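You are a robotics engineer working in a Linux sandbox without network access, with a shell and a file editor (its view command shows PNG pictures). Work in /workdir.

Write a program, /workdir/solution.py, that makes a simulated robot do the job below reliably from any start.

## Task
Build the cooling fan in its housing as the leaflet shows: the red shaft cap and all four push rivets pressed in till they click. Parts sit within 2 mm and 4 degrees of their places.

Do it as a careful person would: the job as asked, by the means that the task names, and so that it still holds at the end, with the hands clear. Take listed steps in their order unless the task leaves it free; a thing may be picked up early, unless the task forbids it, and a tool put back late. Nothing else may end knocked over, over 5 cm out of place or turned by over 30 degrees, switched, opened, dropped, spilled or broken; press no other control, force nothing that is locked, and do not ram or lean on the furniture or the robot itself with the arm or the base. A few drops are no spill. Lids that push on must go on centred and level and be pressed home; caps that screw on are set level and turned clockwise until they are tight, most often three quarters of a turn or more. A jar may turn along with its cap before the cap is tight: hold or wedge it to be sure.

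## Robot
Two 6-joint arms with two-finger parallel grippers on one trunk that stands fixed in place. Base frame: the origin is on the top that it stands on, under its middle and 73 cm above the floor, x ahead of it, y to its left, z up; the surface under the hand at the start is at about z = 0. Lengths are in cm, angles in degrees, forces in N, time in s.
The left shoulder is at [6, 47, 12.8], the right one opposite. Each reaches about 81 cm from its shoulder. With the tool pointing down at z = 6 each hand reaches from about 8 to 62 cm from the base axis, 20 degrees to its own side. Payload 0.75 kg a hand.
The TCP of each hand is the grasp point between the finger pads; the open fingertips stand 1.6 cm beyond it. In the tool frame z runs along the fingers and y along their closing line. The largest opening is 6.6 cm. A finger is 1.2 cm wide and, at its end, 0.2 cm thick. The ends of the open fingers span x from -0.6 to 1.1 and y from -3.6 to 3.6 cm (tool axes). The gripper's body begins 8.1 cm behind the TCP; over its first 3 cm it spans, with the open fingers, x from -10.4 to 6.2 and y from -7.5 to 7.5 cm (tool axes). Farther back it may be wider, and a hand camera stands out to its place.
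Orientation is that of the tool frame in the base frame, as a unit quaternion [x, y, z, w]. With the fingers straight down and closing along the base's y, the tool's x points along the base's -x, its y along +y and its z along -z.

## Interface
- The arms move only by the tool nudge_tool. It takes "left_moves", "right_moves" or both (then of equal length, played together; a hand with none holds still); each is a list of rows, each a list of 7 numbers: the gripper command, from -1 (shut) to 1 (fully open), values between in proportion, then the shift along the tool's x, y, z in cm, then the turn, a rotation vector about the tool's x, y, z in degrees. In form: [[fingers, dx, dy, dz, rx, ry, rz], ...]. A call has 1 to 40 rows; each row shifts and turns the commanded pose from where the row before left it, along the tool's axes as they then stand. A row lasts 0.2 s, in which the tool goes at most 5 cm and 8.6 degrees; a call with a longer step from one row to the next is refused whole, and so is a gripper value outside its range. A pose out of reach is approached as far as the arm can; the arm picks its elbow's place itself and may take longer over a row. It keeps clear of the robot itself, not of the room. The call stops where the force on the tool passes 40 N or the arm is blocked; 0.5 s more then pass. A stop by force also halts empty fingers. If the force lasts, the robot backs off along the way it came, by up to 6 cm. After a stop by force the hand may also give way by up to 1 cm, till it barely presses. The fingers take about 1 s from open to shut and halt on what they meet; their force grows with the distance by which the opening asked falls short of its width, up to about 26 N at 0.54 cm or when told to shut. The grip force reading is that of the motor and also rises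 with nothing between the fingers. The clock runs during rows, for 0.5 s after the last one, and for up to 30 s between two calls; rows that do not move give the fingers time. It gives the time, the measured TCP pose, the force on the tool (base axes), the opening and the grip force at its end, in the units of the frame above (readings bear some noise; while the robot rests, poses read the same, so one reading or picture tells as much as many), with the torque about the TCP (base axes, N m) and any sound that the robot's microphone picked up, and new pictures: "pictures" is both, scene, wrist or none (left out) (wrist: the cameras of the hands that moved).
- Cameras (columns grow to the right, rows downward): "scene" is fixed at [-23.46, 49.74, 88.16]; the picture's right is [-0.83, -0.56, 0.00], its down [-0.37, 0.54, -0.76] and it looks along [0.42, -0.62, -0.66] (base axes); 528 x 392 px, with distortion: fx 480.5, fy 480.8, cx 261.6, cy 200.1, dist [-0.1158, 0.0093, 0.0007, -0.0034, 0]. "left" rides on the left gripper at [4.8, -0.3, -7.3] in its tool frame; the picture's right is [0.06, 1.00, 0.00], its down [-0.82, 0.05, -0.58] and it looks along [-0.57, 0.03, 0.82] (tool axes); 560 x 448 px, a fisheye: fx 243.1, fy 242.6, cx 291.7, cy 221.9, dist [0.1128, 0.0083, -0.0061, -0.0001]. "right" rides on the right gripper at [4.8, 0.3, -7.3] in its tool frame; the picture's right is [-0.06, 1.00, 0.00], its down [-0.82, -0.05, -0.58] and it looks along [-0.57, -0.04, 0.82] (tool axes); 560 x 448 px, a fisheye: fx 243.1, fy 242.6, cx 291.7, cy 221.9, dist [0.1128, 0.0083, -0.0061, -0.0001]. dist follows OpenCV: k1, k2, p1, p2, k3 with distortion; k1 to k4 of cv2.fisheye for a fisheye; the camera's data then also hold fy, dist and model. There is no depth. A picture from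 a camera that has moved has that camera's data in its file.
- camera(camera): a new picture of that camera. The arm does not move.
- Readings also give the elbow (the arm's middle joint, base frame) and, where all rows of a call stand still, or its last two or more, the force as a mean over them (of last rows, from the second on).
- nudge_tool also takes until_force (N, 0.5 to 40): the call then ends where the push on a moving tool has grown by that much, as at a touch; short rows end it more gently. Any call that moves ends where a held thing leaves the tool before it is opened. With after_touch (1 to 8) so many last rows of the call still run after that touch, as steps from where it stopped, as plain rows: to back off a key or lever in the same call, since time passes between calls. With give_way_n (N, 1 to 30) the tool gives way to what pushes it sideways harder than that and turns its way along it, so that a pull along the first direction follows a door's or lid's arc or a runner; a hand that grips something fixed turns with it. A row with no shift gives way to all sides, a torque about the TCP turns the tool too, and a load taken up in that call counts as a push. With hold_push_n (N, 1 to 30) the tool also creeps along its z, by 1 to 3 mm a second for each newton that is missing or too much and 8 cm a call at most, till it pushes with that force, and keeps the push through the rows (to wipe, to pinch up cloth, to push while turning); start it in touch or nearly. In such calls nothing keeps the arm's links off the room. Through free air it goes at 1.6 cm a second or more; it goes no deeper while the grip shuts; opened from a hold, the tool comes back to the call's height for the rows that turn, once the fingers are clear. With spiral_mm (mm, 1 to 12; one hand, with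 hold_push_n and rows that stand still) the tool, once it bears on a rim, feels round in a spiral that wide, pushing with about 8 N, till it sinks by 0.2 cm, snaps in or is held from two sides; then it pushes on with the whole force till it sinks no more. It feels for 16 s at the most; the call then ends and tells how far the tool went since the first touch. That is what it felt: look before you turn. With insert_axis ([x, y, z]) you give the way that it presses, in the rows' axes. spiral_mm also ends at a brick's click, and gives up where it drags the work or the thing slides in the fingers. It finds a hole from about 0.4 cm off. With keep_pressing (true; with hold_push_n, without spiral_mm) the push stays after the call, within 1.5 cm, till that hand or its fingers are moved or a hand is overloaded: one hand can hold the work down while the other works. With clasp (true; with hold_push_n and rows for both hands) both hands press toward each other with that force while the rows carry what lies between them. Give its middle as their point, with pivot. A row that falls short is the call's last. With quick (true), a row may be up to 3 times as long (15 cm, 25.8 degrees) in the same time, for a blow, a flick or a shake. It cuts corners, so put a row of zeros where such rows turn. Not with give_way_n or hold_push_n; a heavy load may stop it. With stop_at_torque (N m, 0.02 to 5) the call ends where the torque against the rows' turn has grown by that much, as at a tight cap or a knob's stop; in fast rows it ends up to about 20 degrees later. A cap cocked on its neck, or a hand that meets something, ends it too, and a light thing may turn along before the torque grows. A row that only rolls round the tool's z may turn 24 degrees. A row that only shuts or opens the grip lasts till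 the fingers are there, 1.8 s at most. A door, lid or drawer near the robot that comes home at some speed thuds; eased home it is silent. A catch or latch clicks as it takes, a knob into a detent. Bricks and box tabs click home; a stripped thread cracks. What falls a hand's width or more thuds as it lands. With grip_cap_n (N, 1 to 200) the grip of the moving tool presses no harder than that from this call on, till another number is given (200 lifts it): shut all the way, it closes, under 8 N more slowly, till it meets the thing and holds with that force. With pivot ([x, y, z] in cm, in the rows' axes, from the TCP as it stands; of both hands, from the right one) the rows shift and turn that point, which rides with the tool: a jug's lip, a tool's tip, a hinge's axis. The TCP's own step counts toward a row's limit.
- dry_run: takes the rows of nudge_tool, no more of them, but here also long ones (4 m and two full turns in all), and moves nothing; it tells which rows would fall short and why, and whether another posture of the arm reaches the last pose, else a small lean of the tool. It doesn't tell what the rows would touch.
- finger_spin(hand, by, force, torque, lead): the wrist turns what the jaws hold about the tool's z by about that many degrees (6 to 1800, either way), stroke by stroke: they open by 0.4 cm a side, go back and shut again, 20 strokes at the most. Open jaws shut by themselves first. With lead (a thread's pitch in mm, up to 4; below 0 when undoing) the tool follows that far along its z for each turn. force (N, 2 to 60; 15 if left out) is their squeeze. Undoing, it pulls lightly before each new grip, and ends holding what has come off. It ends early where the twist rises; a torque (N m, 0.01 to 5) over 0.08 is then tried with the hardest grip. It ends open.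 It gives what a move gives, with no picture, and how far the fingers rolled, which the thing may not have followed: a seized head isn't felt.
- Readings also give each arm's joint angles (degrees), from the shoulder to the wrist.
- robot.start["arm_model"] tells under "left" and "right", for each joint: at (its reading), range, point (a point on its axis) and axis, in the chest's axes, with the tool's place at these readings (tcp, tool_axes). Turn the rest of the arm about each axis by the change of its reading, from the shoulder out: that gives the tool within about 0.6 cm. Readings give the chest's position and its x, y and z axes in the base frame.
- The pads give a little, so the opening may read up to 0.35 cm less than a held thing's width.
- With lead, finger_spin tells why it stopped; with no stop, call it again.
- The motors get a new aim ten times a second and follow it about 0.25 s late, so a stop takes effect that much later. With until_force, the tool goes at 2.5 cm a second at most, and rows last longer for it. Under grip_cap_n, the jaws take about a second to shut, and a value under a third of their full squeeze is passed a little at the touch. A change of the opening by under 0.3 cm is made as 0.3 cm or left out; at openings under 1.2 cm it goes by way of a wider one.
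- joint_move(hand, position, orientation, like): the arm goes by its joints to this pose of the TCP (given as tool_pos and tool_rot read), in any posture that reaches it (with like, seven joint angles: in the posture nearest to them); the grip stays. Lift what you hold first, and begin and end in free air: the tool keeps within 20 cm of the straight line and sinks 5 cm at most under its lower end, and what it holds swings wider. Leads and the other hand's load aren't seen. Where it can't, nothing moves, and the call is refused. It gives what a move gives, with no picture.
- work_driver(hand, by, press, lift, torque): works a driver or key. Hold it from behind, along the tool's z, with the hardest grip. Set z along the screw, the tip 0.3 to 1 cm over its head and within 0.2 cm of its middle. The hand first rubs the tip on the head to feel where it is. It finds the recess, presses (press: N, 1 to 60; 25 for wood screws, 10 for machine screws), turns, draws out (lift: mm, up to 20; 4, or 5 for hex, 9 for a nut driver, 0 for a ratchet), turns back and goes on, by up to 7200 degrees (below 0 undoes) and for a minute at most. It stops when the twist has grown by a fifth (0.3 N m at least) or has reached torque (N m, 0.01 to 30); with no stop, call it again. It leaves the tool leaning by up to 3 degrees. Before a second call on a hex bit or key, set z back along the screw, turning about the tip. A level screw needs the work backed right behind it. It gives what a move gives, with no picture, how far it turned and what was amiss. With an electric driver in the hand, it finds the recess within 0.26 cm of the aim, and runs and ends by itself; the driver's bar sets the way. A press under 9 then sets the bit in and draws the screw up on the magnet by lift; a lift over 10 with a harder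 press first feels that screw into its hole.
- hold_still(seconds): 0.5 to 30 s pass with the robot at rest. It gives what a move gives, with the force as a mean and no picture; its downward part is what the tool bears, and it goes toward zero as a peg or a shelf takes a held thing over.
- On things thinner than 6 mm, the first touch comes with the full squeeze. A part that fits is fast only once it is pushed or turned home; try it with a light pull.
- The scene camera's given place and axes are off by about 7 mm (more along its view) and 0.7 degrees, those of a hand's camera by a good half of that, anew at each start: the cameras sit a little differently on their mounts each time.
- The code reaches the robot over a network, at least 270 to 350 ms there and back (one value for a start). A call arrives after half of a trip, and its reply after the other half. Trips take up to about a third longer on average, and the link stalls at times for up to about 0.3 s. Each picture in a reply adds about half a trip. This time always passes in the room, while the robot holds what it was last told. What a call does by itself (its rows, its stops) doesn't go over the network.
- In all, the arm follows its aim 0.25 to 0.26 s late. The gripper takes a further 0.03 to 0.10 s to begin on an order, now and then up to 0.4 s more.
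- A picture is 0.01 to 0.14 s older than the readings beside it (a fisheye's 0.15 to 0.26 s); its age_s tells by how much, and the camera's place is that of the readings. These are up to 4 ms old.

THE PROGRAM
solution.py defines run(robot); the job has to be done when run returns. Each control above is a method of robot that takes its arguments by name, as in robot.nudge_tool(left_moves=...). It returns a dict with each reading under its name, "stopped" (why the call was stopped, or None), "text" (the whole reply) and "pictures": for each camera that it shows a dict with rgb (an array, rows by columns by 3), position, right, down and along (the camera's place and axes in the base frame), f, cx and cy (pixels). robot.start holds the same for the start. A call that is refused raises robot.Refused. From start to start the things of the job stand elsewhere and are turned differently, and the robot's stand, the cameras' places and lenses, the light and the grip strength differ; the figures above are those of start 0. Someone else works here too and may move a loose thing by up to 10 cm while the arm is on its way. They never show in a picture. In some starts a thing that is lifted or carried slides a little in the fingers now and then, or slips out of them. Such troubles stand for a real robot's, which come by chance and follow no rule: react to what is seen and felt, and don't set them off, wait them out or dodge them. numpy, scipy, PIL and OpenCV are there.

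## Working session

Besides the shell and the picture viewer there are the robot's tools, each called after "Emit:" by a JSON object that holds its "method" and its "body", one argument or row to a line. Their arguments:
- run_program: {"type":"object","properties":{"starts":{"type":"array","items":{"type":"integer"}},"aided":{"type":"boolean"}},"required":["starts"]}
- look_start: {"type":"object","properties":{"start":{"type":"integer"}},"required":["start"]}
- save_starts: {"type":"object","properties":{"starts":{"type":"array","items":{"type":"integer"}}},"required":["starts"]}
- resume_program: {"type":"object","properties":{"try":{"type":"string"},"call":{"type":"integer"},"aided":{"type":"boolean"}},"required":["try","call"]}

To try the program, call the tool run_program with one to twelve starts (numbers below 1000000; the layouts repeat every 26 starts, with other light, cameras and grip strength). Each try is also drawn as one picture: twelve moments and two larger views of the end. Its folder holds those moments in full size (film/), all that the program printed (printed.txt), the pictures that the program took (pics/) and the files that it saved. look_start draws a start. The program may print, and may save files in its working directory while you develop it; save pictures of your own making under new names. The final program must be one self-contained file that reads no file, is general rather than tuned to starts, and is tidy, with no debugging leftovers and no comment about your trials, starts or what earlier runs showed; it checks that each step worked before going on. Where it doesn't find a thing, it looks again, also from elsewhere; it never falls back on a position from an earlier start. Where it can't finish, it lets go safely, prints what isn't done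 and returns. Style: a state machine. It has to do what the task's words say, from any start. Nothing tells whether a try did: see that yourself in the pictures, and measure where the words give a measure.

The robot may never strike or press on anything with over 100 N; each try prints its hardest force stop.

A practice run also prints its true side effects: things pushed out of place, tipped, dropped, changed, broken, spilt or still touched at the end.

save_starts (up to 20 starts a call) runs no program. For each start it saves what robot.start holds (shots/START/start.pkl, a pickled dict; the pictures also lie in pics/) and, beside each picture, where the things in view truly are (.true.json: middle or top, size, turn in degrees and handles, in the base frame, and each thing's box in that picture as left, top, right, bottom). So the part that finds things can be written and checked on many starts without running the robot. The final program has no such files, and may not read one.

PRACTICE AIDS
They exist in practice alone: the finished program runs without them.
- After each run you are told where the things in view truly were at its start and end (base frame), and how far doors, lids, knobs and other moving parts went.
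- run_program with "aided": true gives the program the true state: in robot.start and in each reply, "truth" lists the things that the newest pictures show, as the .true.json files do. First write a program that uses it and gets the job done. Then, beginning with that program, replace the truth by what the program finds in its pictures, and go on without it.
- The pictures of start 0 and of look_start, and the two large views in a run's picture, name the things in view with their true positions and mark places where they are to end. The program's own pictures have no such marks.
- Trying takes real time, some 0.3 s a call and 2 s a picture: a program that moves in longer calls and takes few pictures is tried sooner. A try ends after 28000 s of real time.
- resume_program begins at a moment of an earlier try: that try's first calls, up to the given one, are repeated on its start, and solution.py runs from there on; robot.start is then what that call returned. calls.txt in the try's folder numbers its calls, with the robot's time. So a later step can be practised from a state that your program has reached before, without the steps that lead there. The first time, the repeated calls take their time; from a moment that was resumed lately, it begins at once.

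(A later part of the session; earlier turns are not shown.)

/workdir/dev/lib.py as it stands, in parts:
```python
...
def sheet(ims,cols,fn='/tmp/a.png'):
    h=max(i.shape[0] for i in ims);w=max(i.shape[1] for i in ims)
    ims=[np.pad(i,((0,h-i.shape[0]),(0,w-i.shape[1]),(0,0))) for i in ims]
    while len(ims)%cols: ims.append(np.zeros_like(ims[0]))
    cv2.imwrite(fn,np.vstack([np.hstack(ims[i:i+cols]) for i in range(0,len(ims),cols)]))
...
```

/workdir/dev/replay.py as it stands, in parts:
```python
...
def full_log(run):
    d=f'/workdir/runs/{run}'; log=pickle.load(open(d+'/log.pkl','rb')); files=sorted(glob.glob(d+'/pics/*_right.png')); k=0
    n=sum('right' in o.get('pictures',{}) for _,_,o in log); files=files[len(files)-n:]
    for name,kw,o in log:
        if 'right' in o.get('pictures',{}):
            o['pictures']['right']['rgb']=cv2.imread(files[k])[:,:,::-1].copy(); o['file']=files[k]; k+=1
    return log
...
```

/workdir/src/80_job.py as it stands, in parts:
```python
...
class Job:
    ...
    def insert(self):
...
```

```bash
cd /workdir; cat dev/recorder.py dev/trace.py dev/summ.py dev/rp.py dev/replay.py dev/lib.py dev/mock.py; ls runs; ls runs/018_* | head -50
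```

```text
# ---- development only ----
import pickle, time, traceback, sys, os
np.set_printoptions(precision=2, suppress=True, linewidth=200)
_OUT = []
def say(*a):
    with open('out.txt', 'a') as f:
        print(*a, file=f)
class Recorder:
    def __init__(s, robot):
        s._r = robot; s.Refused = robot.Refused; s.start = robot.start; s.log = [('start', None, s._slim(robot.start))]; s.truth = {}
        s._note(robot.start)
    def _note(s, o):
        if o.get('truth'): s.truth = o['truth']
    def _slim(s, o):
        o = dict(o); o['pictures'] = {k: {a: b for a, b in p.items() if a != 'rgb'} for k, p in o.get('pictures', {}).items()}
        return o
    def __getattr__(s, name):
        f = getattr(s._r, name)
        def call(**k):
            try: o = f(**k)
            except s.Refused as e:
                s.log.append((name, k, {'refused': str(e)})); say('REFUSED', name, e); raise
            s.log.append((name, k, s._slim(o))); s._note(o)
            return o
        return call
    def save(s):
        pickle.dump(s.log, open('log.pkl', 'wb'))
def recorded(body):
    def run(robot):
        r = Recorder(robot)
        try: body(r)
        except Exception:
            say(traceback.format_exc()); print('EXCEPTION', traceback.format_exc()[-300:])
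        finally: r.save()
    return run


def _trace():
    G = globals(); ctx = {}
    def where(): return len(ctx['r'].log) - 1
    def f2(f): return '%d %.2f' % (f.matched, f.share)
    def wrap(owner, name, after, before=None):
        f = owner[name] if isinstance(owner, dict) else getattr(owner, name)
        def g(*a, **k):
            pre = before(*a, **k) if before else None
            out = f(*a, **k); after(out, pre, *a, **k); return out
        if isinstance(owner, dict): owner[name] = g
        else: setattr(owner, name, g)
    seen = []
    def truth():
        for t in ctx['r'].truth or []:
            key = (t['name'], *t['centre'], t['yaw'], t['tilt'])
            if not any(o[0] == key[0] and np.linalg.norm(np.subtract(o[1:4], key[1:4])) < .25 and abs(wrapped(o[4] - key[4])) < 3 and abs(o[5] - key[5]) < 2 for o in seen):
                seen.append(key)
                if t['name'].split()[-1] in ('housing', 'rotor', 'guard', 'cap', 'rivet') or where() > 80: say('   T', *key, t['foot_top_z'])
    for st in State:
        if st is State.DONE: continue
        def mk(st, f):
            def g(s):
                ctx['j'] = s; ctx['st'] = st; say(where(), st.name, s.thing.part.name if s.thing else '', 't=%.0f' % s.hand.reply['t'])
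                try: return f(s)
                except Trouble as e: say('  !! TROUBLE', where(), e, '| width', s.hand.width, '|', sound(s.hand)); raise
                finally: truth()
            return g
        setattr(Job, st.name.lower(), mk(st, getattr(Job, st.name.lower())))
    def sound(h): return [l for l in h.reply['text'].split('\n') if not l.startswith(('left', 'right', 'chest', 't:'))]
    wrap(Job, 'travel', lambda i, p, s, tools, costs: ctx['st'].name in ('SURVEY', 'CIRCLE') or say('  go', where(), s.hand.joints.round(), 'cost %.2f/%.2f' % (costs[i], np.min(costs)), 'miss', difference(s.hand.tool, tools[i])[:3]))
    wrap(Hand, 'can_follow', lambda ok, p, h, path: ok or say('  dry_run:', ctx['r'].log[-1][2]['text'][:200]))
    wrap(Calibration, 'learn_fingers', lambda ok, p, c, v: say('  fingers', ok, difference(c.mount, c.given_mount)))
    wrap(Calibration, '_solve', lambda o, p, c, h: (o[1] > 4 or len(c.sightings) == 9) and say('  solve', len(c.sightings), '%.1f' % o[1], c.offsets, o[0][:2, 3]))
    wrap(Job, 'find_fan', lambda o, p, s, v: say('  fan', None if o is None else (o[:2, 3], round(heading(o[:3, 0])))))
    wrap(Job, 'find_loose', lambda o, p, s, part, *a: say('  found', part.name, ['%.1f %.1f %d %.2f' % (*t.place[:2, 3], heading(t.place[:3, 0]), t.share) for t in o]))
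    wrap(Job, 'map', lambda o, p, s: say('  boards', ['%.1f %.1f' % (*b.where[:2, 3],) for b in s.boards], 'boxes', ['%.1f %.1f %.1f %.1f' % (*inverse(b.to_local)[:2, 3], *b.core) for b in s.boxes]))
    def srch(f, p, views, model, guesses, *a):
        if ctx['st'].name in ('APPROACH', 'CHECK') or (ctx['st'].name == 'CIRCLE' and f.share < .8):
            say('  search', where(), model.__name__, f2(f), 'at', f.pose[:3, 3], 'd', difference(f.pose, guesses[len(guesses) // 2]))
    wrap(G, 'search', srch)
    def fp(f, *a, **k): ctx.setdefault('fits', []).append(f)
    wrap(G, 'fit_pose', fp)
    wrap(Job, 'fit_fan', lambda f, p, s, v: say('  fit_fan', where(), f2(f), difference(f.pose, s.fan)))
    wrap(Job, 'fit_held', lambda o, p, s, v: say('  held', where(), [f2(f) for f in ctx['fits'][-2:]], difference(s.held, p), 'w', s.hand.width), lambda s, v: s.held.copy())
    wrap(Hand, 'settle', lambda o, n, h, target, point=TIP, **k: say('  settled', where() - n, carry(h.tool, point) - carry(target, point), difference(h.tool, target)[3:]), lambda *a, **k: where())
    def gl(o, p, h, target, pace=1.0, free=True):
        j = ctx['j']
        if not free and j.held is not None: say('  lower', where(), '%.2f' % (carry(target, j.nose()) - carry(j.goal, j.nose()))[2], carry(h.tool, j.nose()) - carry(j.goal, j.nose()), h.reply['right_ft_force'], *sound(h))
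    wrap(Hand, 'glide', gl)
    def br(o, p, h, start, force, point):
        j = ctx['j']; say('  bear', force, carry(h.tool, point) - (carry(j.goal, point) if j.held is not None else 0), h.reply['right_ft_force'], *sound(h))
    wrap(Hand, 'bear', br)
    wrap(Hand, 'grip', lambda o, p, h, op: op == 0 and say('  grip', where(), h.width, h.reply['right_grasp_force']))
    def body(r):
        ctx['r'] = r; t = time.process_time(); Job(r).run(); say('END', where(), 'cpu %.0f' % (time.process_time() - t))
    return recorded(body)
run = _trace()
"""short summary of runs:  summ.py 016"""
import sys,glob,re,collections,numpy as np
for d in sorted(glob.glob(f'/workdir/runs/{sys.argv[1]}_start*'),key=lambda d:int(d.split('start')[-1])):
    L=open(d+'/out.txt').read().split('\n'); st=collections.Counter(l.split()[1] for l in L if re.match(r'\d+ [A-Z]',l)); cur=''; m=collections.defaultdict(list); snaps=[]
    for l in L:
        if re.match(r'\d+ [A-Z]',l): cur=l.split()[1]
        w=l.split()
        if l.startswith('  search') and cur in('APPROACH','CHECK'): m[cur[0].lower()+'_'+w[2][:3]].append(float(w[4]))
        if l.startswith('  fit_fan') and cur=='ALIGN': m['fan'].append(float(w[3])); m['fanN'].append(int(w[2]))
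        if l.startswith('  held'): m['held'].append(max(map(float,re.findall(r" ([\d.]+)'",l))))
        if l.startswith('  bear') and 'snap' in l: snaps.append(w[1])
    extra={k:st[k] for k,n in dict(SURVEY=1,CIRCLE=1,ALIGN=7,PUSH_HOME=0,RECOVER=0,LEARN_FINGERS=1).items() if st[k]!=n}
    print(d.split('/')[-1],L[-2][:20],extra,'snap',','.join(snaps),' '.join('%s %.2f'%(k,min(v)) for k,v in sorted(m.items())))
    for l in L:
        if 'TROUBLE' in l or 'dry_run' in l or 'Error' in l or 'REFUSED' in l: print('    ',l[:230])
"""replay a run with the solution it used up to a call; gives the Job"""
import sys,os; sys.path.insert(0,'/workdir/dev')
os.environ.setdefault('OMP_NUM_THREADS','1'); os.environ.setdefault('OPENBLAS_NUM_THREADS','1')
from replay import *
def job_at(run,until,src=None):
    code=open(src or f'/workdir/runs/{run}/solution.py').read().split('# ---- development only')[0]
    import types; m=types.ModuleType('sol'); sys.modules['sol']=m; exec(compile(code,'sol','exec'),m.__dict__); m.print=lambda *a:None
    r=Replay(run,until); j=m.Job(r)
    try: j.run()
    except End: pass
    return j,r
"""offline replay of a run's own solution.py:  ns,robot=replay(run)"""
import pickle,glob,os,sys,cv2,numpy as np
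class Refused(Exception): pass
class End(BaseException): pass
def full_log(run):
    d=f'/workdir/runs/{run}'; log=pickle.load(open(d+'/log.pkl','rb')); files=sorted(glob.glob(d+'/pics/*_right.png')); k=0
    n=sum('right' in o.get('pictures',{}) for _,_,o in log); files=files[len(files)-n:]
    for name,kw,o in log:
        if 'right' in o.get('pictures',{}):
            o['pictures']['right']['rgb']=cv2.imread(files[k])[:,:,::-1].copy(); o['file']=files[k]; k+=1
    return log
class Replay:
    Refused=Refused
    def __init__(s,run,until=10**9): s.log=full_log(run); s.start=s.log[0][2]; s.n=0; s.until=until
    def __getattr__(s,name):
        def call(**k):
            s.n+=1
            if s.n>=len(s.log) or s.n>s.until: raise End()
            nm,kw,o=s.log[s.n]
            if nm!=name: print('DIVERGED at',s.n,nm,name); raise End()
            if 'refused' in o: raise Refused(o['refused'])
            return o
        return call
def namespace(path):
    import types
    m=types.ModuleType('sol'); sys.modules['sol']=m; exec(compile(open(path).read(),path,'exec'),m.__dict__); return m
import glob,pickle,os,json,time,sys
os.environ.setdefault('OMP_NUM_THREADS','1'); os.environ.setdefault('OPENBLAS_NUM_THREADS','1')
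exec(''.join(open(f).read() for f in sorted(glob.glob('/workdir/src/[0-8]*.py'))))
np.set_printoptions(precision=2,suppress=True,linewidth=170)
def rpose(o,h='right'): return pose(Rotation.from_quat(o[h+'_tool_rot']).as_matrix(),o[h+'_tool_pos'])
def load(run):
    log=pickle.load(open(f'/workdir/runs/{run}/log.pkl','rb')); out=[]; last=None
    for n,k,o in log:
        if 'right_tool_pos' in o: last=o
        if 'right' in o.get('pictures',{}):
            c=View(o['pictures']['right'],last['right_grip_width']); c.rd=last; out.append(c)
    return out,log
def overlay(view,model,where,camera=None,sc=2,half=None,gamma=.75,txt=''):
    local=inverse(view.camera if camera is None else camera)@where; E=moved(model(view,inverse(local)[:3,3]),local); at,n,ok=traced(view,E,view.hidden)
    miss,con=edge_offsets(view,E,at,n,2)
    im=cv2.resize((255*np.clip(view.rgb[:,:,::-1]/255.,0,1)**gamma).astype(np.uint8),None,fx=sc,fy=sc,interpolation=cv2.INTER_CUBIC)
    for u,o,m,c in zip(at,ok,miss,con):
        x,y=np.round((u+.5)*sc-1).astype(int)
        if 0<=x<im.shape[1] and 0<=y<im.shape[0]: im[y:y+2,x:x+2]=(0,255,255) if not o else (0,255,0) if abs(m)<.8 and c>.0125 else (0,0,255)
    if half:
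        c=(at.min(0)+at.max(0))/2*sc; h=int(half*sc); im=np.pad(im,((h,h),(h,h),(0,0))); x,y=np.clip(c.astype(int),0,np.array(im.shape[1::-1])-2*h); im=im[y:y+2*h,x:x+2*h].copy()
    cv2.putText(im,txt,(3,12),0,.45,(0,255,255),1)
    return im
def sheet(ims,cols,fn='/tmp/a.png'):
    h=max(i.shape[0] for i in ims);w=max(i.shape[1] for i in ims)
    ims=[np.pad(i,((0,h-i.shape[0]),(0,w-i.shape[1]),(0,0))) for i in ims]
    while len(ims)%cols: ims.append(np.zeros_like(ims[0]))
    cv2.imwrite(fn,np.vstack([np.hstack(ims[i:i+cols]) for i in range(0,len(ims),cols)]))
ARM=Arm([6,-47,12.8])
def cal0():
    g,m,o=pickle.load(open('/workdir/dev/cal_006_start0.pkl','rb')); c=Calibration(ARM,g); c.mount=m; c.offsets=o; return c
def byname(run,cal):
    views,_=load(run); names=sorted(f[-13:-10] for f in glob.glob(f'/workdir/runs/{run}/pics/*_right.png'))
    return {n:cal.place(v) for n,v in zip(names,views)}
def shapefit(views,make,p0,where,sd,spread=(1,1,.05,.1,.1,5),reaches=(5,4,3,2,2,2),own=(.04,.04,.04,.1,.1,.1),signs=True):
    """joint fit of shape parameters p, a common pose and small per-view corrections"""
    p=np.array(p0,float); n=len(p); x=np.r_[p,np.zeros(6+6*len(views))]
    def local(x,i): return inverse(views[i].camera)@displaced(displaced(where,x[n:n+6]),x[n+6+6*i:n+12+6*i])
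    for reach in reaches:
        data=[]
        for i,v in enumerate(views):
            L=local(x,i); eye=inverse(L)[:3,3]; E,keep=make(x[:n],eye); E=moved(E,L); at,nr,ok=traced(v,E,v.hidden); ok&=keep
            m,c=edge_offsets(v,E,at,nr,reach); w=np.clip((c-.008)/.03,0,1)*ok
            data.append((eye,at+nr*m[:,None],nr,np.sqrt(w)))
        def res(x):
            r=[(x[:n]-p)/sd,x[n:n+6]/spread,x[n+6:]/np.tile(own,len(views))]
            for i,(eye,t,nr,w) in enumerate(data):
                r.append(w*((views[i].pixels(carry(local(x,i),make(x[:n],eye)[0][:,POINT]))-t)*nr).sum(1)/.5)
            return np.concatenate(r)
        x=least_squares(res,x,loss='cauchy',f_scale=reach*.5,max_nfev=8).x
    return x[:n],[views[i].camera@local(x,i) for i in range(len(views))]

sys.path.insert(0,'/workdir/dev')
from replay import full_log
def survey_data(run,first=5,count=8):
    log=full_log(run); g,m,o,toCal=pickle.load(open(f'/workdir/runs/{run}/cal.pkl','rb')); c=Calibration(ARM,g); c.mount=m; c.offsets=o
    views=[];truth={}
    for n,k,r in log:
        if 'right' in r.get('pictures',{}): v=c.place(View(r['pictures']['right'],r['right_grip_width'])); v.file=r['file']; views.append(v)
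        for t in r.get('truth') or []: truth[(t['name'],tuple(t['centre']))]=t
    T=[(t['name'],toCal@placed(*t['centre'],t['yaw']),t) for t in truth.values()]
    return c,views,T
"""kinematic dry run of the state machine with true places instead of pictures"""
exec(open('/workdir/dev/lib.py').read())
from layouts import layout
FRICTION_PLAY*=0; SAG_AT_REST*=0; SAG_PER_LEVER*=0
class Refused(Exception): pass
class Mock:
    Refused=Refused
    def __init__(s,n):
        s.start=pickle.load(open(f'/workdir/shots/{n}/start.pkl','rb')); s.T=rpose(s.start); s.w=6.6; s.calls=0; s.rows=0; s.job=None
    def reply(s,text=''):
        s.calls+=1
        return dict(right_tool_pos=s.T[:3,3].copy(),right_tool_rot=Rotation.from_matrix(s.T[:3,:3]).as_quat(),right_grip_width=s.w,text=text,stopped=None,t=0,pictures=s.start['pictures'])
    def joint_move(s,hand,position,orientation): return s.reply()
    def dry_run(s,**k): return s.reply()
    def nudge_tool(s,right_moves,**k):
        for r in right_moves:
            assert np.linalg.norm(r[1:4])<=5 and np.linalg.norm(r[4:])<=8.6,r
            s.T=s.T@pose(turn(r[4:])[:3,:3],r[1:4]); s.rows+=1
        s.w=(r[0]+1)*3.3
        if s.w==0: s.w=np.mean(s.job.grip.widths)
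        return s.reply()
def lowest(j,solids):
    return clearance(j.hand.tool[None],j.hand.opening,solids)[0]
class MJ(Job):
    def learn_fingers(s): s.go_to_lookout(64,36,-5); s.calibration.finger_fit=1; return State.SURVEY
    def find_fan(s,v): t=[t for t in s.L if t['name']=='fan housing'][0]; return placed(*t['centre'][:2],0,t['yaw'])
    def map(s):
        s.loose=[]; s.boxes=[]; s.boards=[]
        for t in s.L:
            w=placed(*t['centre'][:2],0,t['yaw']); n=t['name']
            if 'leaflet' in n: s.boards.append(board(w@turn(Z*90)@shift(-9.95)))
            elif n=='rivet rack': s.boxes.append(Solid(w,9.1,1.9,1.6))
            elif n=='grey parts pad': s.boxes+=[Solid(w,6.4,10.5,1.6),Solid(w,5.4,9.5,5.4)]
            for p in (ROTOR,CAP,GUARD,RIVET):
                if n.endswith(p.name): s.loose.append(Thing(p,(w@shift(-.44) if p is RIVET else w)@p.rest))
        if not any(b.where[1,3]<0 for b in s.boards): s.boards.append(board(shift(47.4+5*any(t['centre'][0]>34 for t in s.L if t['name']=='grey parts pad'),-22)))
        return State.CHOOSE
    def fit_held(s,v): pass
    def fit_fan(s,v): return Fit(s.fan,None,100,100)
    def press(s): s.hand.clicks+=1; return State.RELEASE
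    def travel(s,tools,costs):
        i=super().travel(tools,costs)
        if costs[i]>np.min(costs)+1e-9: s.note.append('[alt %.2f>%.2f]'%(costs[i],np.min(costs)))
        s.last=costs[i]; return i
    def grasp(s):
        g=s.grip; room=clearance((s.thing.place@g.tool)[None],g.opening,s.solids())[0]
        s.note.append('%s%s%.1f'%(s.thing.part.name.split()[-1][:2],'L' if g is LEANING_GRIP else '[%d,%.1f,l%d]'%(abs(wrapped(heading(g.tool[:3,1])-90,180)),carry(g.tool,TIP)[0],angle_between(g.tool[:3,2],-Z)) if not g.fits else ':',s.last)+('(%.2f)'%room if room<.6 else '')); return super().grasp()
    def carry(s): o=super().carry(); s.note.append('>%.1f'%s.last); return o
class FV:
    channels=np.zeros((4,1,1)); project=lambda s,p:p; indices=lambda s,p:(0,0)
Hand.look=lambda s:(s._send([s.aim]),FV())[1]
def search(views,model,guesses,*a): return Fit(guesses[0] if model is not housing_edges else J.fan,None,100,100)
def locate(part,views,place,window): return Fit(place@part.rest,None,100,100)
def add(s,v,f): s.sightings.append(1); return f.pose
Calibration.add_sighting=add
for n in map(int,sys.argv[1:] if __name__=='__main__' else []):
    r=Mock(n); J=MJ(r); r.job=J; J.L=layout(n); J.note=[]; t0=time.time(); J.run(); print(n,r.calls,r.rows,'%.0fs'%(time.time()-t0),' '.join(J.note),flush=True)
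002_start1
004_start0
005_start0
006_start0
006_start2
006_start5
007_start0
008_start0
008_start1
009_start0
009_start1
010_start0
011_start0
012_start0
013_start0
014_start1
014_start13
014_start19
014_start24
014_start6
015_start0
015_start5
016_start1
016_start11
016_start14
016_start19
016_start22
016_start24
016_start3
016_start4
016_start6
016_start9
017_start0
018_start1
018_start11
018_start22
018_start24
018_start40
018_start42
018_start45
018_start6
runs/018_start1:
calls.txt
film
film.png
log.pkl
out.txt
pics
printed.txt
solution.py

runs/018_start11:
calls.txt
film
film.png
log.pkl
out.txt
pics
printed.txt
solution.py

runs/018_start22:
calls.txt
film
film.png
log.pkl
out.txt
pics
printed.txt
solution.py

runs/018_start24:
calls.txt
film
film.png
log.pkl
out.txt
pics
printed.txt
solution.py

runs/018_start40:
calls.txt
film
film.png
log.pkl
out.txt
pics
printed.txt
solution.py
```

```bash
cd /workdir; for s in 6 45 42 40; do echo "== $s"; grep -n -m1 -B14 -A14 TROUBLE runs/018_start$s/out.txt | cut -c1-200; done; cat runs/018_start42/printed.txt | head -20
```

```text
== 6
17-69 MAP  t=156
18-  found rotor ['36.8 -27.0 19 0.90']
19-  found finger guard ['28.5 -45.4 -25 0.74']
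20-  found shaft cap ['42.2 -40.0 0 1.00']
21-  found push rivet ['19.4 -16.1 -130 0.83', '46.3 -22.0 -82 0.82', '15.6 -12.3 102 0.78', '45.5 -1.6 -176 0.71', '-6.1 3.9 -165 0.70', '61.5 -3.6 -144 0.66', '-3.4 5.2 -88 0.64']
22-  boards ['60.2 29.3', '57.3 -28.8'] boxes ['42.3 49.9 2.4 5.5', '37.5 31.9 11.2 7.8', '37.5 31.9 10.2 6.8', '36.4 9.1 6.4 10.4', '36.4 9.1 5.4 9.4', '25.0 -14.6 9.1 1.8', '-5.2 17.0 12.9 0.7', '-5
23-69 CHOOSE  t=156
24-69 APPROACH rotor t=156
25-  go 72 [ 33.  10. 110.   2.  63.  -0.] cost 0.11/0.11 miss [-0.03 -0.08 -0.09]
26-  search 73 rotor_edges 144 0.87 at [ 36.75 -26.94  -0.11] d [-0.07  0.08  0.01 -0.04 -0.11 -0.  ]
27-73 GRASP rotor t=167
28-  settled 5 [ 0.02  0.03 -0.02] [-0.31  0.41 -0.11]
29-  settled 1 [0.04 0.01 0.07] [-0.03  0.04 -0.14]
30-  grip 82 4.08 27.9
31:  !! TROUBLE 83 stopped in row 6 (right hand): the held thing left the tool; the commanded pose is now the measured one | width 0.0 | ['stopped in row 6 (right hand): the held thing left the tool; 
32-   T fan rotor 35.5 -26.3 1.2 -81.0 0 [0.0, 2.4]
33-83 RECOVER rotor t=181
34-86 SURVEY rotor t=186
35-  fan (array([ 38.21, -11.44]), 2)
36-111 CIRCLE rotor t=222
37-125 MAP rotor t=266
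38-  found rotor ['36.5 -26.9 20 0.89']
39-  found finger guard ['28.5 -45.5 -26 0.78']
40-  found shaft cap ['42.1 -40.1 0 0.78', '21.9 -1.0 0 0.45']
41-  found push rivet ['15.6 -12.2 101 0.93', '46.4 -21.9 -83 0.88', '19.4 -16.1 -131 0.88', '45.7 -1.0 -103 0.71', '28.8 20.4 178 0.57', '-3.8 -3.4 -113 0.51', '44.6 -18.1 -35 0.51', '-5.0 -0.0 -28 0
42-  boards ['60.2 29.3', '57.3 -28.8'] boxes ['42.0 49.8 2.4 5.5', '37.2 31.8 11.2 7.8', '37.2 31.8 10.2 6.8', '36.4 9.1 6.4 10.4', '36.4 9.1 5.4 9.4', '25.1 -14.5 9.1 1.9', '-3.9 17.7 14.4 2.0', '-5
43-125 CHOOSE  t=266
44-125 APPROACH rotor t=266
45-  go 128 [ 33.   9. 111.   2.  62.  43.] cost 0.17/0.17 miss [-0.24  0.08 -0.08]
== 45
20-  found shaft cap ['28.8 -13.0 0 0.82']
21-  found push rivet ['11.9 -9.1 58 0.84', '31.0 -31.6 -149 0.82', '11.2 0.7 -123 0.82', '15.7 -34.7 138 0.81', '-5.4 -2.0 -117 0.73', '-2.1 5.2 -33 0.68', '23.0 -6.8 38 0.59', '-5.1 0.5 -44 0.57']
22-  boards ['54.5 34.2', '53.2 -13.8'] boxes ['31.4 36.8 11.4 7.8', '31.4 36.8 10.4 6.8', '30.9 14.6 6.3 10.4', '30.9 14.6 5.3 9.4', '19.9 -9.1 1.9 9.0']
23-66 CHOOSE  t=142
24-66 APPROACH rotor t=142
25-  go 69 [46. 22. 90. -1. 69. -8.] cost 0.06/0.06 miss [-0.01 -0.04  0.29]
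26-  search 70 rotor_edges 149 0.89 at [ 37.23 -15.24  -0.06] d [-0.04 -0.03  0.06  0.09 -0.34 -0.04]
27-70 GRASP rotor t=152
28-  settled 2 [0.03 0.08 0.04] [-0.33 -0.12 -0.06]
29-  settled 2 [0.01 0.02 0.06] [-0.04 -0.23  0.08]
30-  grip 77 4.07 33.5
31-  held 79 ['117 0.84', '117 0.84'] [-0.05  0.01 -0.13 -0.08 -0.37 -0.18] w 4.07
32-   T fan rotor 36.5 -15.3 4.1 -91.0 0 [2.9, 5.3]
33-79 CARRY rotor t=164
34:  !! TROUBLE 81 stopped in row 9 (right hand): the held thing left the tool; the commanded pose is now the measured one | width 0.0 | ['stopped in row 9 (right hand): the held thing left the tool; 
35-   T fan rotor 32.3 -4.8 4.8 -86.0 18 [1.6, 8.1]
36-81 RECOVER rotor t=168
37-84 SURVEY rotor t=172
38-  fan (array([30.57, -1.19]), -6)
39-109 CIRCLE rotor t=210
40-  search 112 housing_edges 187 0.72 at [30.54 -1.19 -0.  ] d [-0.02  0.01 -0.    0.01  0.03 -0.03]
41-  search 115 housing_edges 185 0.75 at [30.54 -1.23  0.  ] d [ 0.   -0.05  0.   -0.26  0.12  0.05]
42-  search 119 housing_edges 178 0.70 at [30.55 -1.2   0.04] d [ 0.01  0.03  0.04 -0.14  0.15 -0.06]
43-  search 123 housing_edges 178 0.70 at [30.51 -1.18  0.  ] d [-0.04  0.02  0.   -0.07 -0.02  0.06]
44-123 MAP rotor t=254
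45-  found rotor []
46-  found finger guard ['36.7 -45.3 -19 0.85']
47-  found shaft cap ['28.9 -13.0 0 0.76']
48-  found push rivet ['15.7 -34.7 138 0.86', '11.9 -9.1 58 0.85', '31.1 -31.5 -149 0.84', '11.1 0.7 -122 0.73', '-5.9 8.8 -96 0.56']
== 42
95-  go 148 [ 16.  -4. 128.   5.  58.  31.] cost 0.26/0.26 miss [-0.08 -0.04 -0.37]
96-  search 149 guard_edges 222 0.85 at [ 33.39 -38.7   -0.06] d [-0.01  0.05 -0.18 -0.08 -0.02  0.05]
97-149 GRASP finger guard t=270
98-  settled 2 [0.03 0.   0.06] [ 0.1  -0.37  0.24]
99-  settled 1 [-0.03 -0.01 -0.07] [-0.11  0.52 -0.06]
100-  grip 155 3.17 33.0
101-  held 157 ['118 0.58', '117 0.58'] [-0.03 -0.01  0.04  0.04 -0.4  -0.01] w 3.17
102-   T finger guard 32.5 -37.6 4.4 -56.0 0 [3.0, 5.8]
103-157 CARRY finger guard t=280
104-  go 159 [48. 34. 62.  6. 85. 75.] cost -0.68/-0.68 miss [-0.24  0.06  0.42]
105-   T finger guard 38.1 -6.7 8.7 -68.0 0 [7.3, 10.1]
106-159 ALIGN finger guard t=286
107-  held 160 ['139 0.68', '139 0.68'] [ 0.01  0.   -0.01  0.13  0.14  0.04] w 3.17
108-  fit_fan 160 69 1.00 [-0.01 -0.05  0.   -0.04  0.01  0.02]
109:  !! TROUBLE 161 stopped in row 7 (right hand): the held thing left the tool; the commanded pose is now the measured one | width 0.0 | ['stopped in row 7 (right hand): the held thing left the tool
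110-   T finger guard 34.7 -5.1 4.9 -68.0 0 [3.5, 6.2]
111-161 RECOVER finger guard t=290
112-164 SURVEY finger guard t=294
113-  fan None
114-189 SURVEY finger guard t=330
115-  fan None
116-214 SURVEY finger guard t=367
117-  fan None
118-239 SURVEY finger guard t=404
119-  fan None
120-264 SURVEY finger guard t=442
121-  fan None
122-289 SURVEY finger guard t=479
123-289 FINISH finger guard t=479
== 40
293-352 CHECK push rivet t=632
294-  fit_fan 353 185 0.70 [-0.08  0.02 -0.02 -0.05  0.13 -2.3 ]
295-  search 353 head_edges 21 0.88 at [47.2  -8.85  4.26] d [ 0.03 -0.04  0.21 -0.04  0.05  0.  ]
296-353 CHOOSE push rivet t=633
297-353 APPROACH push rivet t=633
298-353 CHOOSE push rivet t=633
299-353 APPROACH push rivet t=633
300-  go 356 [73. 52. 41.  3. 80. 60.] cost 1.63/1.63 miss [0.09 0.26 0.  ]
301-  search 357 rivet_edges 59 0.83 at [21.26  9.79  0.61] d [-0.23  0.09 -0.04  0.02 -0.04  1.37]
302-357 APPROACH push rivet t=642
303-  go 360 [73. 52. 41.  3. 81. 59.] cost 1.46/1.46 miss [0.08 0.08 0.07]
304-  search 361 rivet_edges 61 0.86 at [21.27  9.79  0.6 ] d [ 0.01  0.   -0.   -0.01  0.01  0.1 ]
305-361 GRASP push rivet t=647
306-  settled 1 [0.04 0.05 0.26] [-0.45  0.03 -0.1 ]
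307:  !! TROUBLE 364 the fingers have met something beside the push rivet | width 2.18 | []
308-364 RECOVER push rivet t=651
309-366 SURVEY push rivet t=654
310-  fan None
311-391 SURVEY push rivet t=696
312-  fan None
313-416 SURVEY push rivet t=736
314-  fan None
315-441 SURVEY push rivet t=777
316-  fan None
317-466 SURVEY push rivet t=818
318-  fan None
319-491 SURVEY push rivet t=858
320-491 FINISH push rivet t=858
321-  go 493 [10.  4. 84. -0. 92.  1.] cost 0.00/0.00 miss [-0.15 -0.11  0.01]
ALIGN: stopped in row 7 (right hand): the held thing left the tool; the commanded pose is now the measured one
Not fitted: finger guard, 4 of the 4 push rivets.
```

```bash
cd /workdir; cat runs/018_start11/out.txt | cut -c1-170 | sed -n 1,130p
```

```text
0 PREPARE  t=0
   T fan housing 37.8 -3.4 2.1 19.0 0 [0.0, 4.2]
   T fan rotor 36.1 -21.4 1.2 -72.0 0 [0.0, 2.4]
   T finger guard 18.8 -29.9 1.4 8.0 0 [0.0, 2.7]
   T shaft cap 7.2 -8.9 0.6 -82.0 0 [0.0, 1.1]
   T push rivet 25.5 -9.0 0.7 -66.0 90 [0.0, 1.3]
   T push rivet 13.1 -0.9 0.7 159.0 90 [0.0, 1.3]
   T push rivet 41.7 -32.8 0.7 -2.0 90 [0.0, 1.3]
   T push rivet 14.5 -18.7 0.7 65.0 90 [0.0, 1.3]
1 LEARN_FINGERS  t=1
  go 3 [64.  4. 83. -0. 98.  0.] cost 0.00/0.00 miss [ 0.04 -0.15  0.05]
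  fingers True [-0.18  0.04  0.31  0.11 -0.45 -0.12]
11 SURVEY  t=16
  fan (array([40.05, -4.27]), 21)
36 CIRCLE  t=52
  solve 6 4.9 [-0.   -0.33 -0.33  5.45  1.08  1.52] [36.37 -1.85]
  search 59 housing_edges 159 0.80 at [36.34 -1.84 -0.02] d [-0.02  0.   -0.02  0.1  -0.02  0.08]
  solve 7 4.9 [-0.   -0.35 -0.32  5.44  1.1   1.51] [36.36 -1.86]
  solve 8 4.8 [-0.   -0.34 -0.36  5.46  1.14  1.42] [36.35 -1.85]
  solve 9 4.7 [-0.   -0.35 -0.33  5.45  1.14  1.38] [36.36 -1.87]
66 MAP  t=138
  found rotor ['35.0 -20.0 -20 0.67']
  found finger guard ['18.1 -28.9 8 0.82']
  found shaft cap ['5.9 -8.3 0 0.64']
  found push rivet ['23.8 -7.6 -64 0.93', '13.1 -18.3 66 0.86', '40.6 -31.1 0 0.85', '11.7 -0.2 159 0.77', '-6.8 0.2 177 0.68', '-1.6 5.1 94 0.66', '45.4 -5.5 -121 0.59']
  boards ['52.9 -20.9', '51.2 36.6'] boxes ['31.9 53.6 1.2 4.9', '28.1 37.6 7.8 10.8', '28.1 37.6 6.8 9.8', '28.3 15.8 6.3 10.6', '28.3 15.8 5.3 9.6', '17.7 -8.0 1.9 9.0'
66 CHOOSE  t=138
66 APPROACH rotor t=138
  go 69 [ 42.  15. 103.  -5.  61.  61.] cost 0.31/0.31 miss [ 0.25 -0.01  0.04]
  search 70 rotor_edges 147 0.89 at [ 35.21 -20.04   0.05] d [ 0.23 -0.08  0.04 -0.24 -0.59 -0.14]
70 GRASP rotor t=149
  settled 1 [ 0.05 -0.01 -0.14] [ 0.08 -0.22  0.2 ]
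  settled 3 [0.04 0.08 0.08] [0.19 0.03 0.05]
  grip 77 4.03 33.1
  held 79 ['123 0.90', '123 0.90'] [-0.04  0.   -0.    0.13 -0.73  0.1 ] w 4.03
   T fan rotor 36.3 -21.2 4.4 -71.0 0 [3.1, 5.6]
79 CARRY rotor t=161
  go 81 [55. 41. 51. -5. 86. 78.] cost 0.42/0.42 miss [ 0.17 -0.07  0.44]
   T fan rotor 38.0 -3.4 8.3 -76.0 1 [7.1, 9.6]
81 ALIGN rotor t=165
  held 82 ['111 0.82', '111 0.82'] [ 0.   -0.01  0.    0.01  0.04  0.06] w 4.03
  fit_fan 82 24 0.92 [-0.   -0.07  0.   -0.   -0.02  0.11]
  settled 3 [ 0.01 -0.02 -0.03] [ 0.31 -0.52 -0.15]
  held 86 ['109 0.80', '109 0.80'] [ 0.    0.   -0.   -0.1  -0.02  0.02] w 4.03
  fit_fan 86 48 0.84 [ 0.    0.01 -0.03 -0.08 -0.04 -0.08]
  settled 2 [-0.04 -0.05 -0.05] [ 0.01 -0.01  0.14]
   T fan rotor 37.8 -3.4 5.8 -76.0 1 [4.5, 7.1]
88 INSERT rotor t=173
  lower 89 3.10 [-0.07 -0.03  2.95] [-2.5, -2.7, 0.7]
  lower 90 2.70 [ 0.06 -0.04  2.93] [4.9, 5.8, 0.6]
  lower 91 2.20 [ 0.05 -0.04  2.27] [1.5, 0.6, 1.0]
  lower 92 1.00 [ 0.03 -0.03  1.12] [1.1, 0.6, 1.2]
  lower 93 0.40 [ 0.01 -0.09  0.34] [1.4, 1.8, 1.2]
  lower 94 0.00 [ 0.03 -0.05  0.01] [1.7, 0.6, 1.9]
  lower 95 -0.25 [ 0.03 -0.05 -0.02] [-1.6, -2.5, 5.4]
   T fan rotor 37.8 -3.4 2.2 -76.0 0 [1.0, 3.5]
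95 RELEASE rotor t=182
97 CHECK rotor t=185
  fit_fan 98 161 0.77 [ 0.03 -0.03 -0.02 -0.22 -0.13 -0.14]
  search 98 hub_edges 37 0.93 at [36.37 -1.95  0.94] d [-0.02  0.   -0.06 -0.98 -0.77  0.01]
98 CHOOSE rotor t=186
98 APPROACH shaft cap t=186
  go 101 [ 72.  16. 113.  32.  59.  64.] cost 2.81/2.81 miss [ 0.05 -0.02 -0.01]
  search 102 cap_edges 44 0.92 at [ 5.87 -8.28 -0.13] d [-0.04 -0.02 -0.12 -0.01  0.49  0.02]
102 APPROACH shaft cap t=194
  go 105 [ 72.  16. 113.  33.  58.  64.] cost 2.61/2.61 miss [ 0.14  0.08 -0.03]
  search 106 cap_edges 48 1.00 at [ 5.87 -8.31 -0.19] d [-0.   -0.02 -0.07 -0.02  0.5  -0.02]
106 GRASP shaft cap t=198
  settled 1 [ 0.   -0.06  0.04] [ 0.19 -0.01 -0.29]
  settled 1 [-0.02 -0.08 -0.08] [-0.26  0.26 -0.06]
  grip 111 1.48 32.7
   T shaft cap 7.2 -8.8 3.7 -82.0 1 [3.2, 4.3]
112 SET_DOWN shaft cap t=206
  go 114 [ 40.  20. 109.  29.  64.  56.] cost 0.31/0.31 miss [ 0.06  0.15 -0.04]
  lower 115 0.40 [-0.04 -0.    0.44] [0.4, 0.6, 3.0]
  lower 116 0.10 [-0.02  0.03  0.08] [-1.6, -1.6, 1.3]
  lower 117 -0.10 [0.01 0.08 0.09] [0.5, -1.2, 7.4]
   T shaft cap 27.1 -16.0 0.6 -102.0 0 [0.0, 1.1]
119 CHOOSE shaft cap t=217
119 APPROACH shaft cap t=217
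  go 122 [ 57.  13. 109.  -6.  57.  46.] cost 0.20/0.20 miss [ 0.14 -0.09  0.09]
  search 123 cap_edges 43 0.98 at [ 26.02 -14.91  -0.09] d [ 0.01  0.02 -0.18  0.03 -0.32 -0.02]
123 GRASP shaft cap t=224
  settled 1 [-0.04  0.01  0.01] [ 0.19 -0.22 -0.39]
  settled 1 [0.07 0.01 0.03] [ 0.01 -0.12  0.14]
  grip 128 1.47 33.0
  held 130 ['18 1.00', '18 1.00'] [-0.09  0.01  0.09 -0.01 -0.48  0.  ] w 1.47
   T shaft cap 27.0 -15.8 3.7 -102.0 1 [3.1, 4.2]
130 CARRY shaft cap t=234
  go 132 [56. 42. 52. -5. 85. 49.] cost 0.38/0.38 miss [-0.14 -0.03  0.43]
   T shaft cap 37.7 -3.4 7.8 -107.0 1 [7.2, 8.3]
132 ALIGN shaft cap t=237
  held 133 ['18 1.00', '18 1.00'] [ 0.03 -0.   -0.06  0.02  0.34  0.  ] w 1.47
  fit_fan 133 126 0.94 [-0.02  0.03  0.   -0.09 -0.02  0.1 ]
  settled 1 [0.04 0.   0.12] [0.3  0.41 0.29]
  held 135 ['18 1.00', '18 1.00'] [ 0.   -0.   -0.02  0.    0.1   0.  ] w 1.47
  fit_fan 135 107 0.88 [ 0.02 -0.02  0.01 -0.08 -0.04 -0.11]
  settled 1 [ 0.03 -0.04  0.07] [-0.19 -0.06  0.19]
   T shaft cap 37.9 -3.4 5.4 -107.0 0 [4.9, 6.0]
136 INSERT shaft cap t=242
  lower 137 0.70 [-0.12 -0.15  0.43] [-4.1, -5.2, 0.4]
  lower 138 0.35 [0.01 0.04 0.33] [-5.5, -7.8, -0.1]
  lower 139 0.10 [0.07 0.05 0.27] [1.1, 1.2, 5.3]
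   T shaft cap 37.9 -3.3 4.6 -107.0 0 [4.0, 5.1]
139 PRESS shaft cap t=246
  bear 3 [ 0.01 -0.04 -0.16] [-0.3, -4.0, 5.2]
  bear 6 [ 0.01 -0.04 -0.16] [0.3, -1.3, 7.3]
  bear 9 [ 0.02 -0.06 -0.26] [3.1, 2.9, 11.6] heard: snap
  bear 0 [-0.03 -0.1  -0.25] [-1.3, -3.1, -0.8]
   T shaft cap 37.8 -3.4 4.0 -107.0 0 [3.5, 4.6]
143 RELEASE shaft cap t=253
145 CHECK shaft cap t=257
  fit_fan 146 122 0.92 [-0.09 -0.03  0.01 -0.1  -0.06  0.39]
  search 146 cap_edges 44 0.98 at [36.27 -1.96  3.48] d [-0.03  0.02 -0.07 -0.27 -0.82  0.  ]
146 CHOOSE shaft cap t=258
146 APPROACH finger guard t=258
  go 149 [ 56. -10. 135.  -5.  63.   0.] cost 0.67/0.67 miss [0.08 0.31 0.21]
  search 150 guard_edges 250 0.94 at [ 18.09 -28.91  -0.01] d [ 0.03  0.03 -0.13 -0.38 -0.54 -0.19]
150 GRASP finger guard t=264
  settled 1 [-0.01 -0.06 -0.07] [-0.03  0.13  0.28]
  settled 1 [-0.03 -0.03 -0.04] [-0.07  0.02 -0.06]
  grip 155 3.16 32.3
  held 157 ['127 0.63', '127 0.62'] [-0.05  0.   -0.04  0.6  -0.88  0.16] w 3.16
   T finger guard 18.8 -29.7 4.8 8.0 1 [3.3, 6.2]
157 CARRY finger guard t=274
  go 159 [ 64.  40.  54. -15.  85. -92.] cost -0.45/-0.45 miss [-0.01 -0.    0.04]
   T finger guard 34.2 -1.6 8.4 109.0 0 [7.0, 9.8]
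159 ALIGN finger guard t=280
  held 160 ['148 0.73', '149 0.73'] [-0.01 -0.   -0.04  0.    0.26 -0.02] w 3.16
  fit_fan 160 62 0.97 [-0.06  0.06 -0.02 -0.06 -0.07 -0.02]
```

```bash
cd /workdir; ls runs/018_start45/pics | grep right.png | tr '\n' ' '; echo; ls runs/018_start6/pics | grep right.png | tr '\n' ' '; grep -n "TROUBLE\|T fan rotor\|CIRCLE" runs/018_start6/out.txt | cut -c1-120
cat > /tmp/v.py <<'E'
import sys; sys.path.insert(0,'/workdir/dev')
from replay import *
exec(open('/workdir/dev/lib.py').read())
L=full_log('018_start45'); ims=[L[k][2]['pictures']['right']['rgb'][:,:,::-1] for k in (112,119)]
L=full_log('018_start11'); ks=[k for k,l in enumerate(L) if 'right' in l[2].get('pictures',{})]; ims+=[L[k][2]['pictures']['right']['rgb'][:,:,::-1] for k in (146,150)]
sheet(ims,2)
E
python /tmp/v.py
```

```text
000_right.png 006_right.png 008_right.png 011_right.png 013_right.png 019_right.png 022_right.png 026_right.png 030_right.png 033_right.png 037_right.png 041_right.png 044_right.png 048_right.png 053_right.png 059_right.png 063_right.png 067_right.png 071_right.png 076_right.png 082_right.png 085_right.png 091_right.png 101_right.png 112_right.png 115_right.png 118_right.png 122_right.png 125_right.png 129_right.png 132_right.png 135_right.png 139_right.png 143_right.png 148_right.png 152_right.png 157_right.png 160_right.png 164_right.png 167_right.png 170_right.png 173_right.png 177_right.png 180_right.png 183_right.png 187_right.png 192_right.png 196_right.png 202_right.png 206_right.png 209_right.png 212_right.png 215_right.png 218_right.png 222_right.png 225_right.png 228_right.png 231_right.png 236_right.png 239_right.png 244_right.png 247_right.png 250_right.png 253_right.png 256_right.png 259_right.png 263_right.png 266_right.png 269_right.png 272_right.png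 277_right.png 280_right.png 285_right.png 288_right.png 291_right.png 294_right.png 297_right.png 300_right.png 303_right.png 307_right.png 310_right.png 313_right.png 318_right.png 322_right.png 
000_right.png 007_right.png 009_right.png 012_right.png 014_right.png 020_right.png 023_right.png 027_right.png 031_right.png 034_right.png 038_right.png 042_right.png 045_right.png 050_right.png 054_right.png 060_right.png 065_right.png 069_right.png 074_right.png 079_right.png 084_right.png 088_right.png 093_right.png 112_right.png 116_right.png 119_right.png 122_right.png 126_right.png 129_right.png 132_right.png 136_right.png 139_right.png 143_right.png 148_right.png 152_right.png 157_right.png 170_right.png 180_right.png 183_right.png 186_right.png 190_right.png 193_right.png 196_right.png 199_right.png 203_right.png 207_right.png 210_right.png 213_right.png 217_right.png 220_right.png 223_right.png 226_right.png 230_right.png 234_right.png 237_right.png 240_right.png 244_right.png 247_right.png 250_right.png 253_right.png 256_right.png 261_right.png 264_right.png 267_right.png 270_right.png 274_right.png 277_right.png 280_right.png 283_right.png 287_right.png 291_right.png 294_right.png 297_right.png 300_right.png 303_right.png 306_right.png 310_right.png 3:   T fan rotor 35.8 -26.5 1.2 -83.0 0 [0.0, 2.4]
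15:37 CIRCLE  t=56
31:  !! TROUBLE 83 stopped in row 6 (right hand): the held thing left the tool; the commanded pose is now the measured o
32:   T fan rotor 35.5 -26.3 1.2 -81.0 0 [0.0, 2.4]
36:111 CIRCLE rotor t=222
52:   T fan rotor 35.5 -26.2 4.1 -81.0 1 [2.9, 5.4]
54:  !! TROUBLE 143 stopped in row 11 (right hand): the held thing left the tool; the commanded pose is now the measured
55:   T fan rotor 36.2 -11.3 5.3 -60.0 4 [3.7, 7.0]
```

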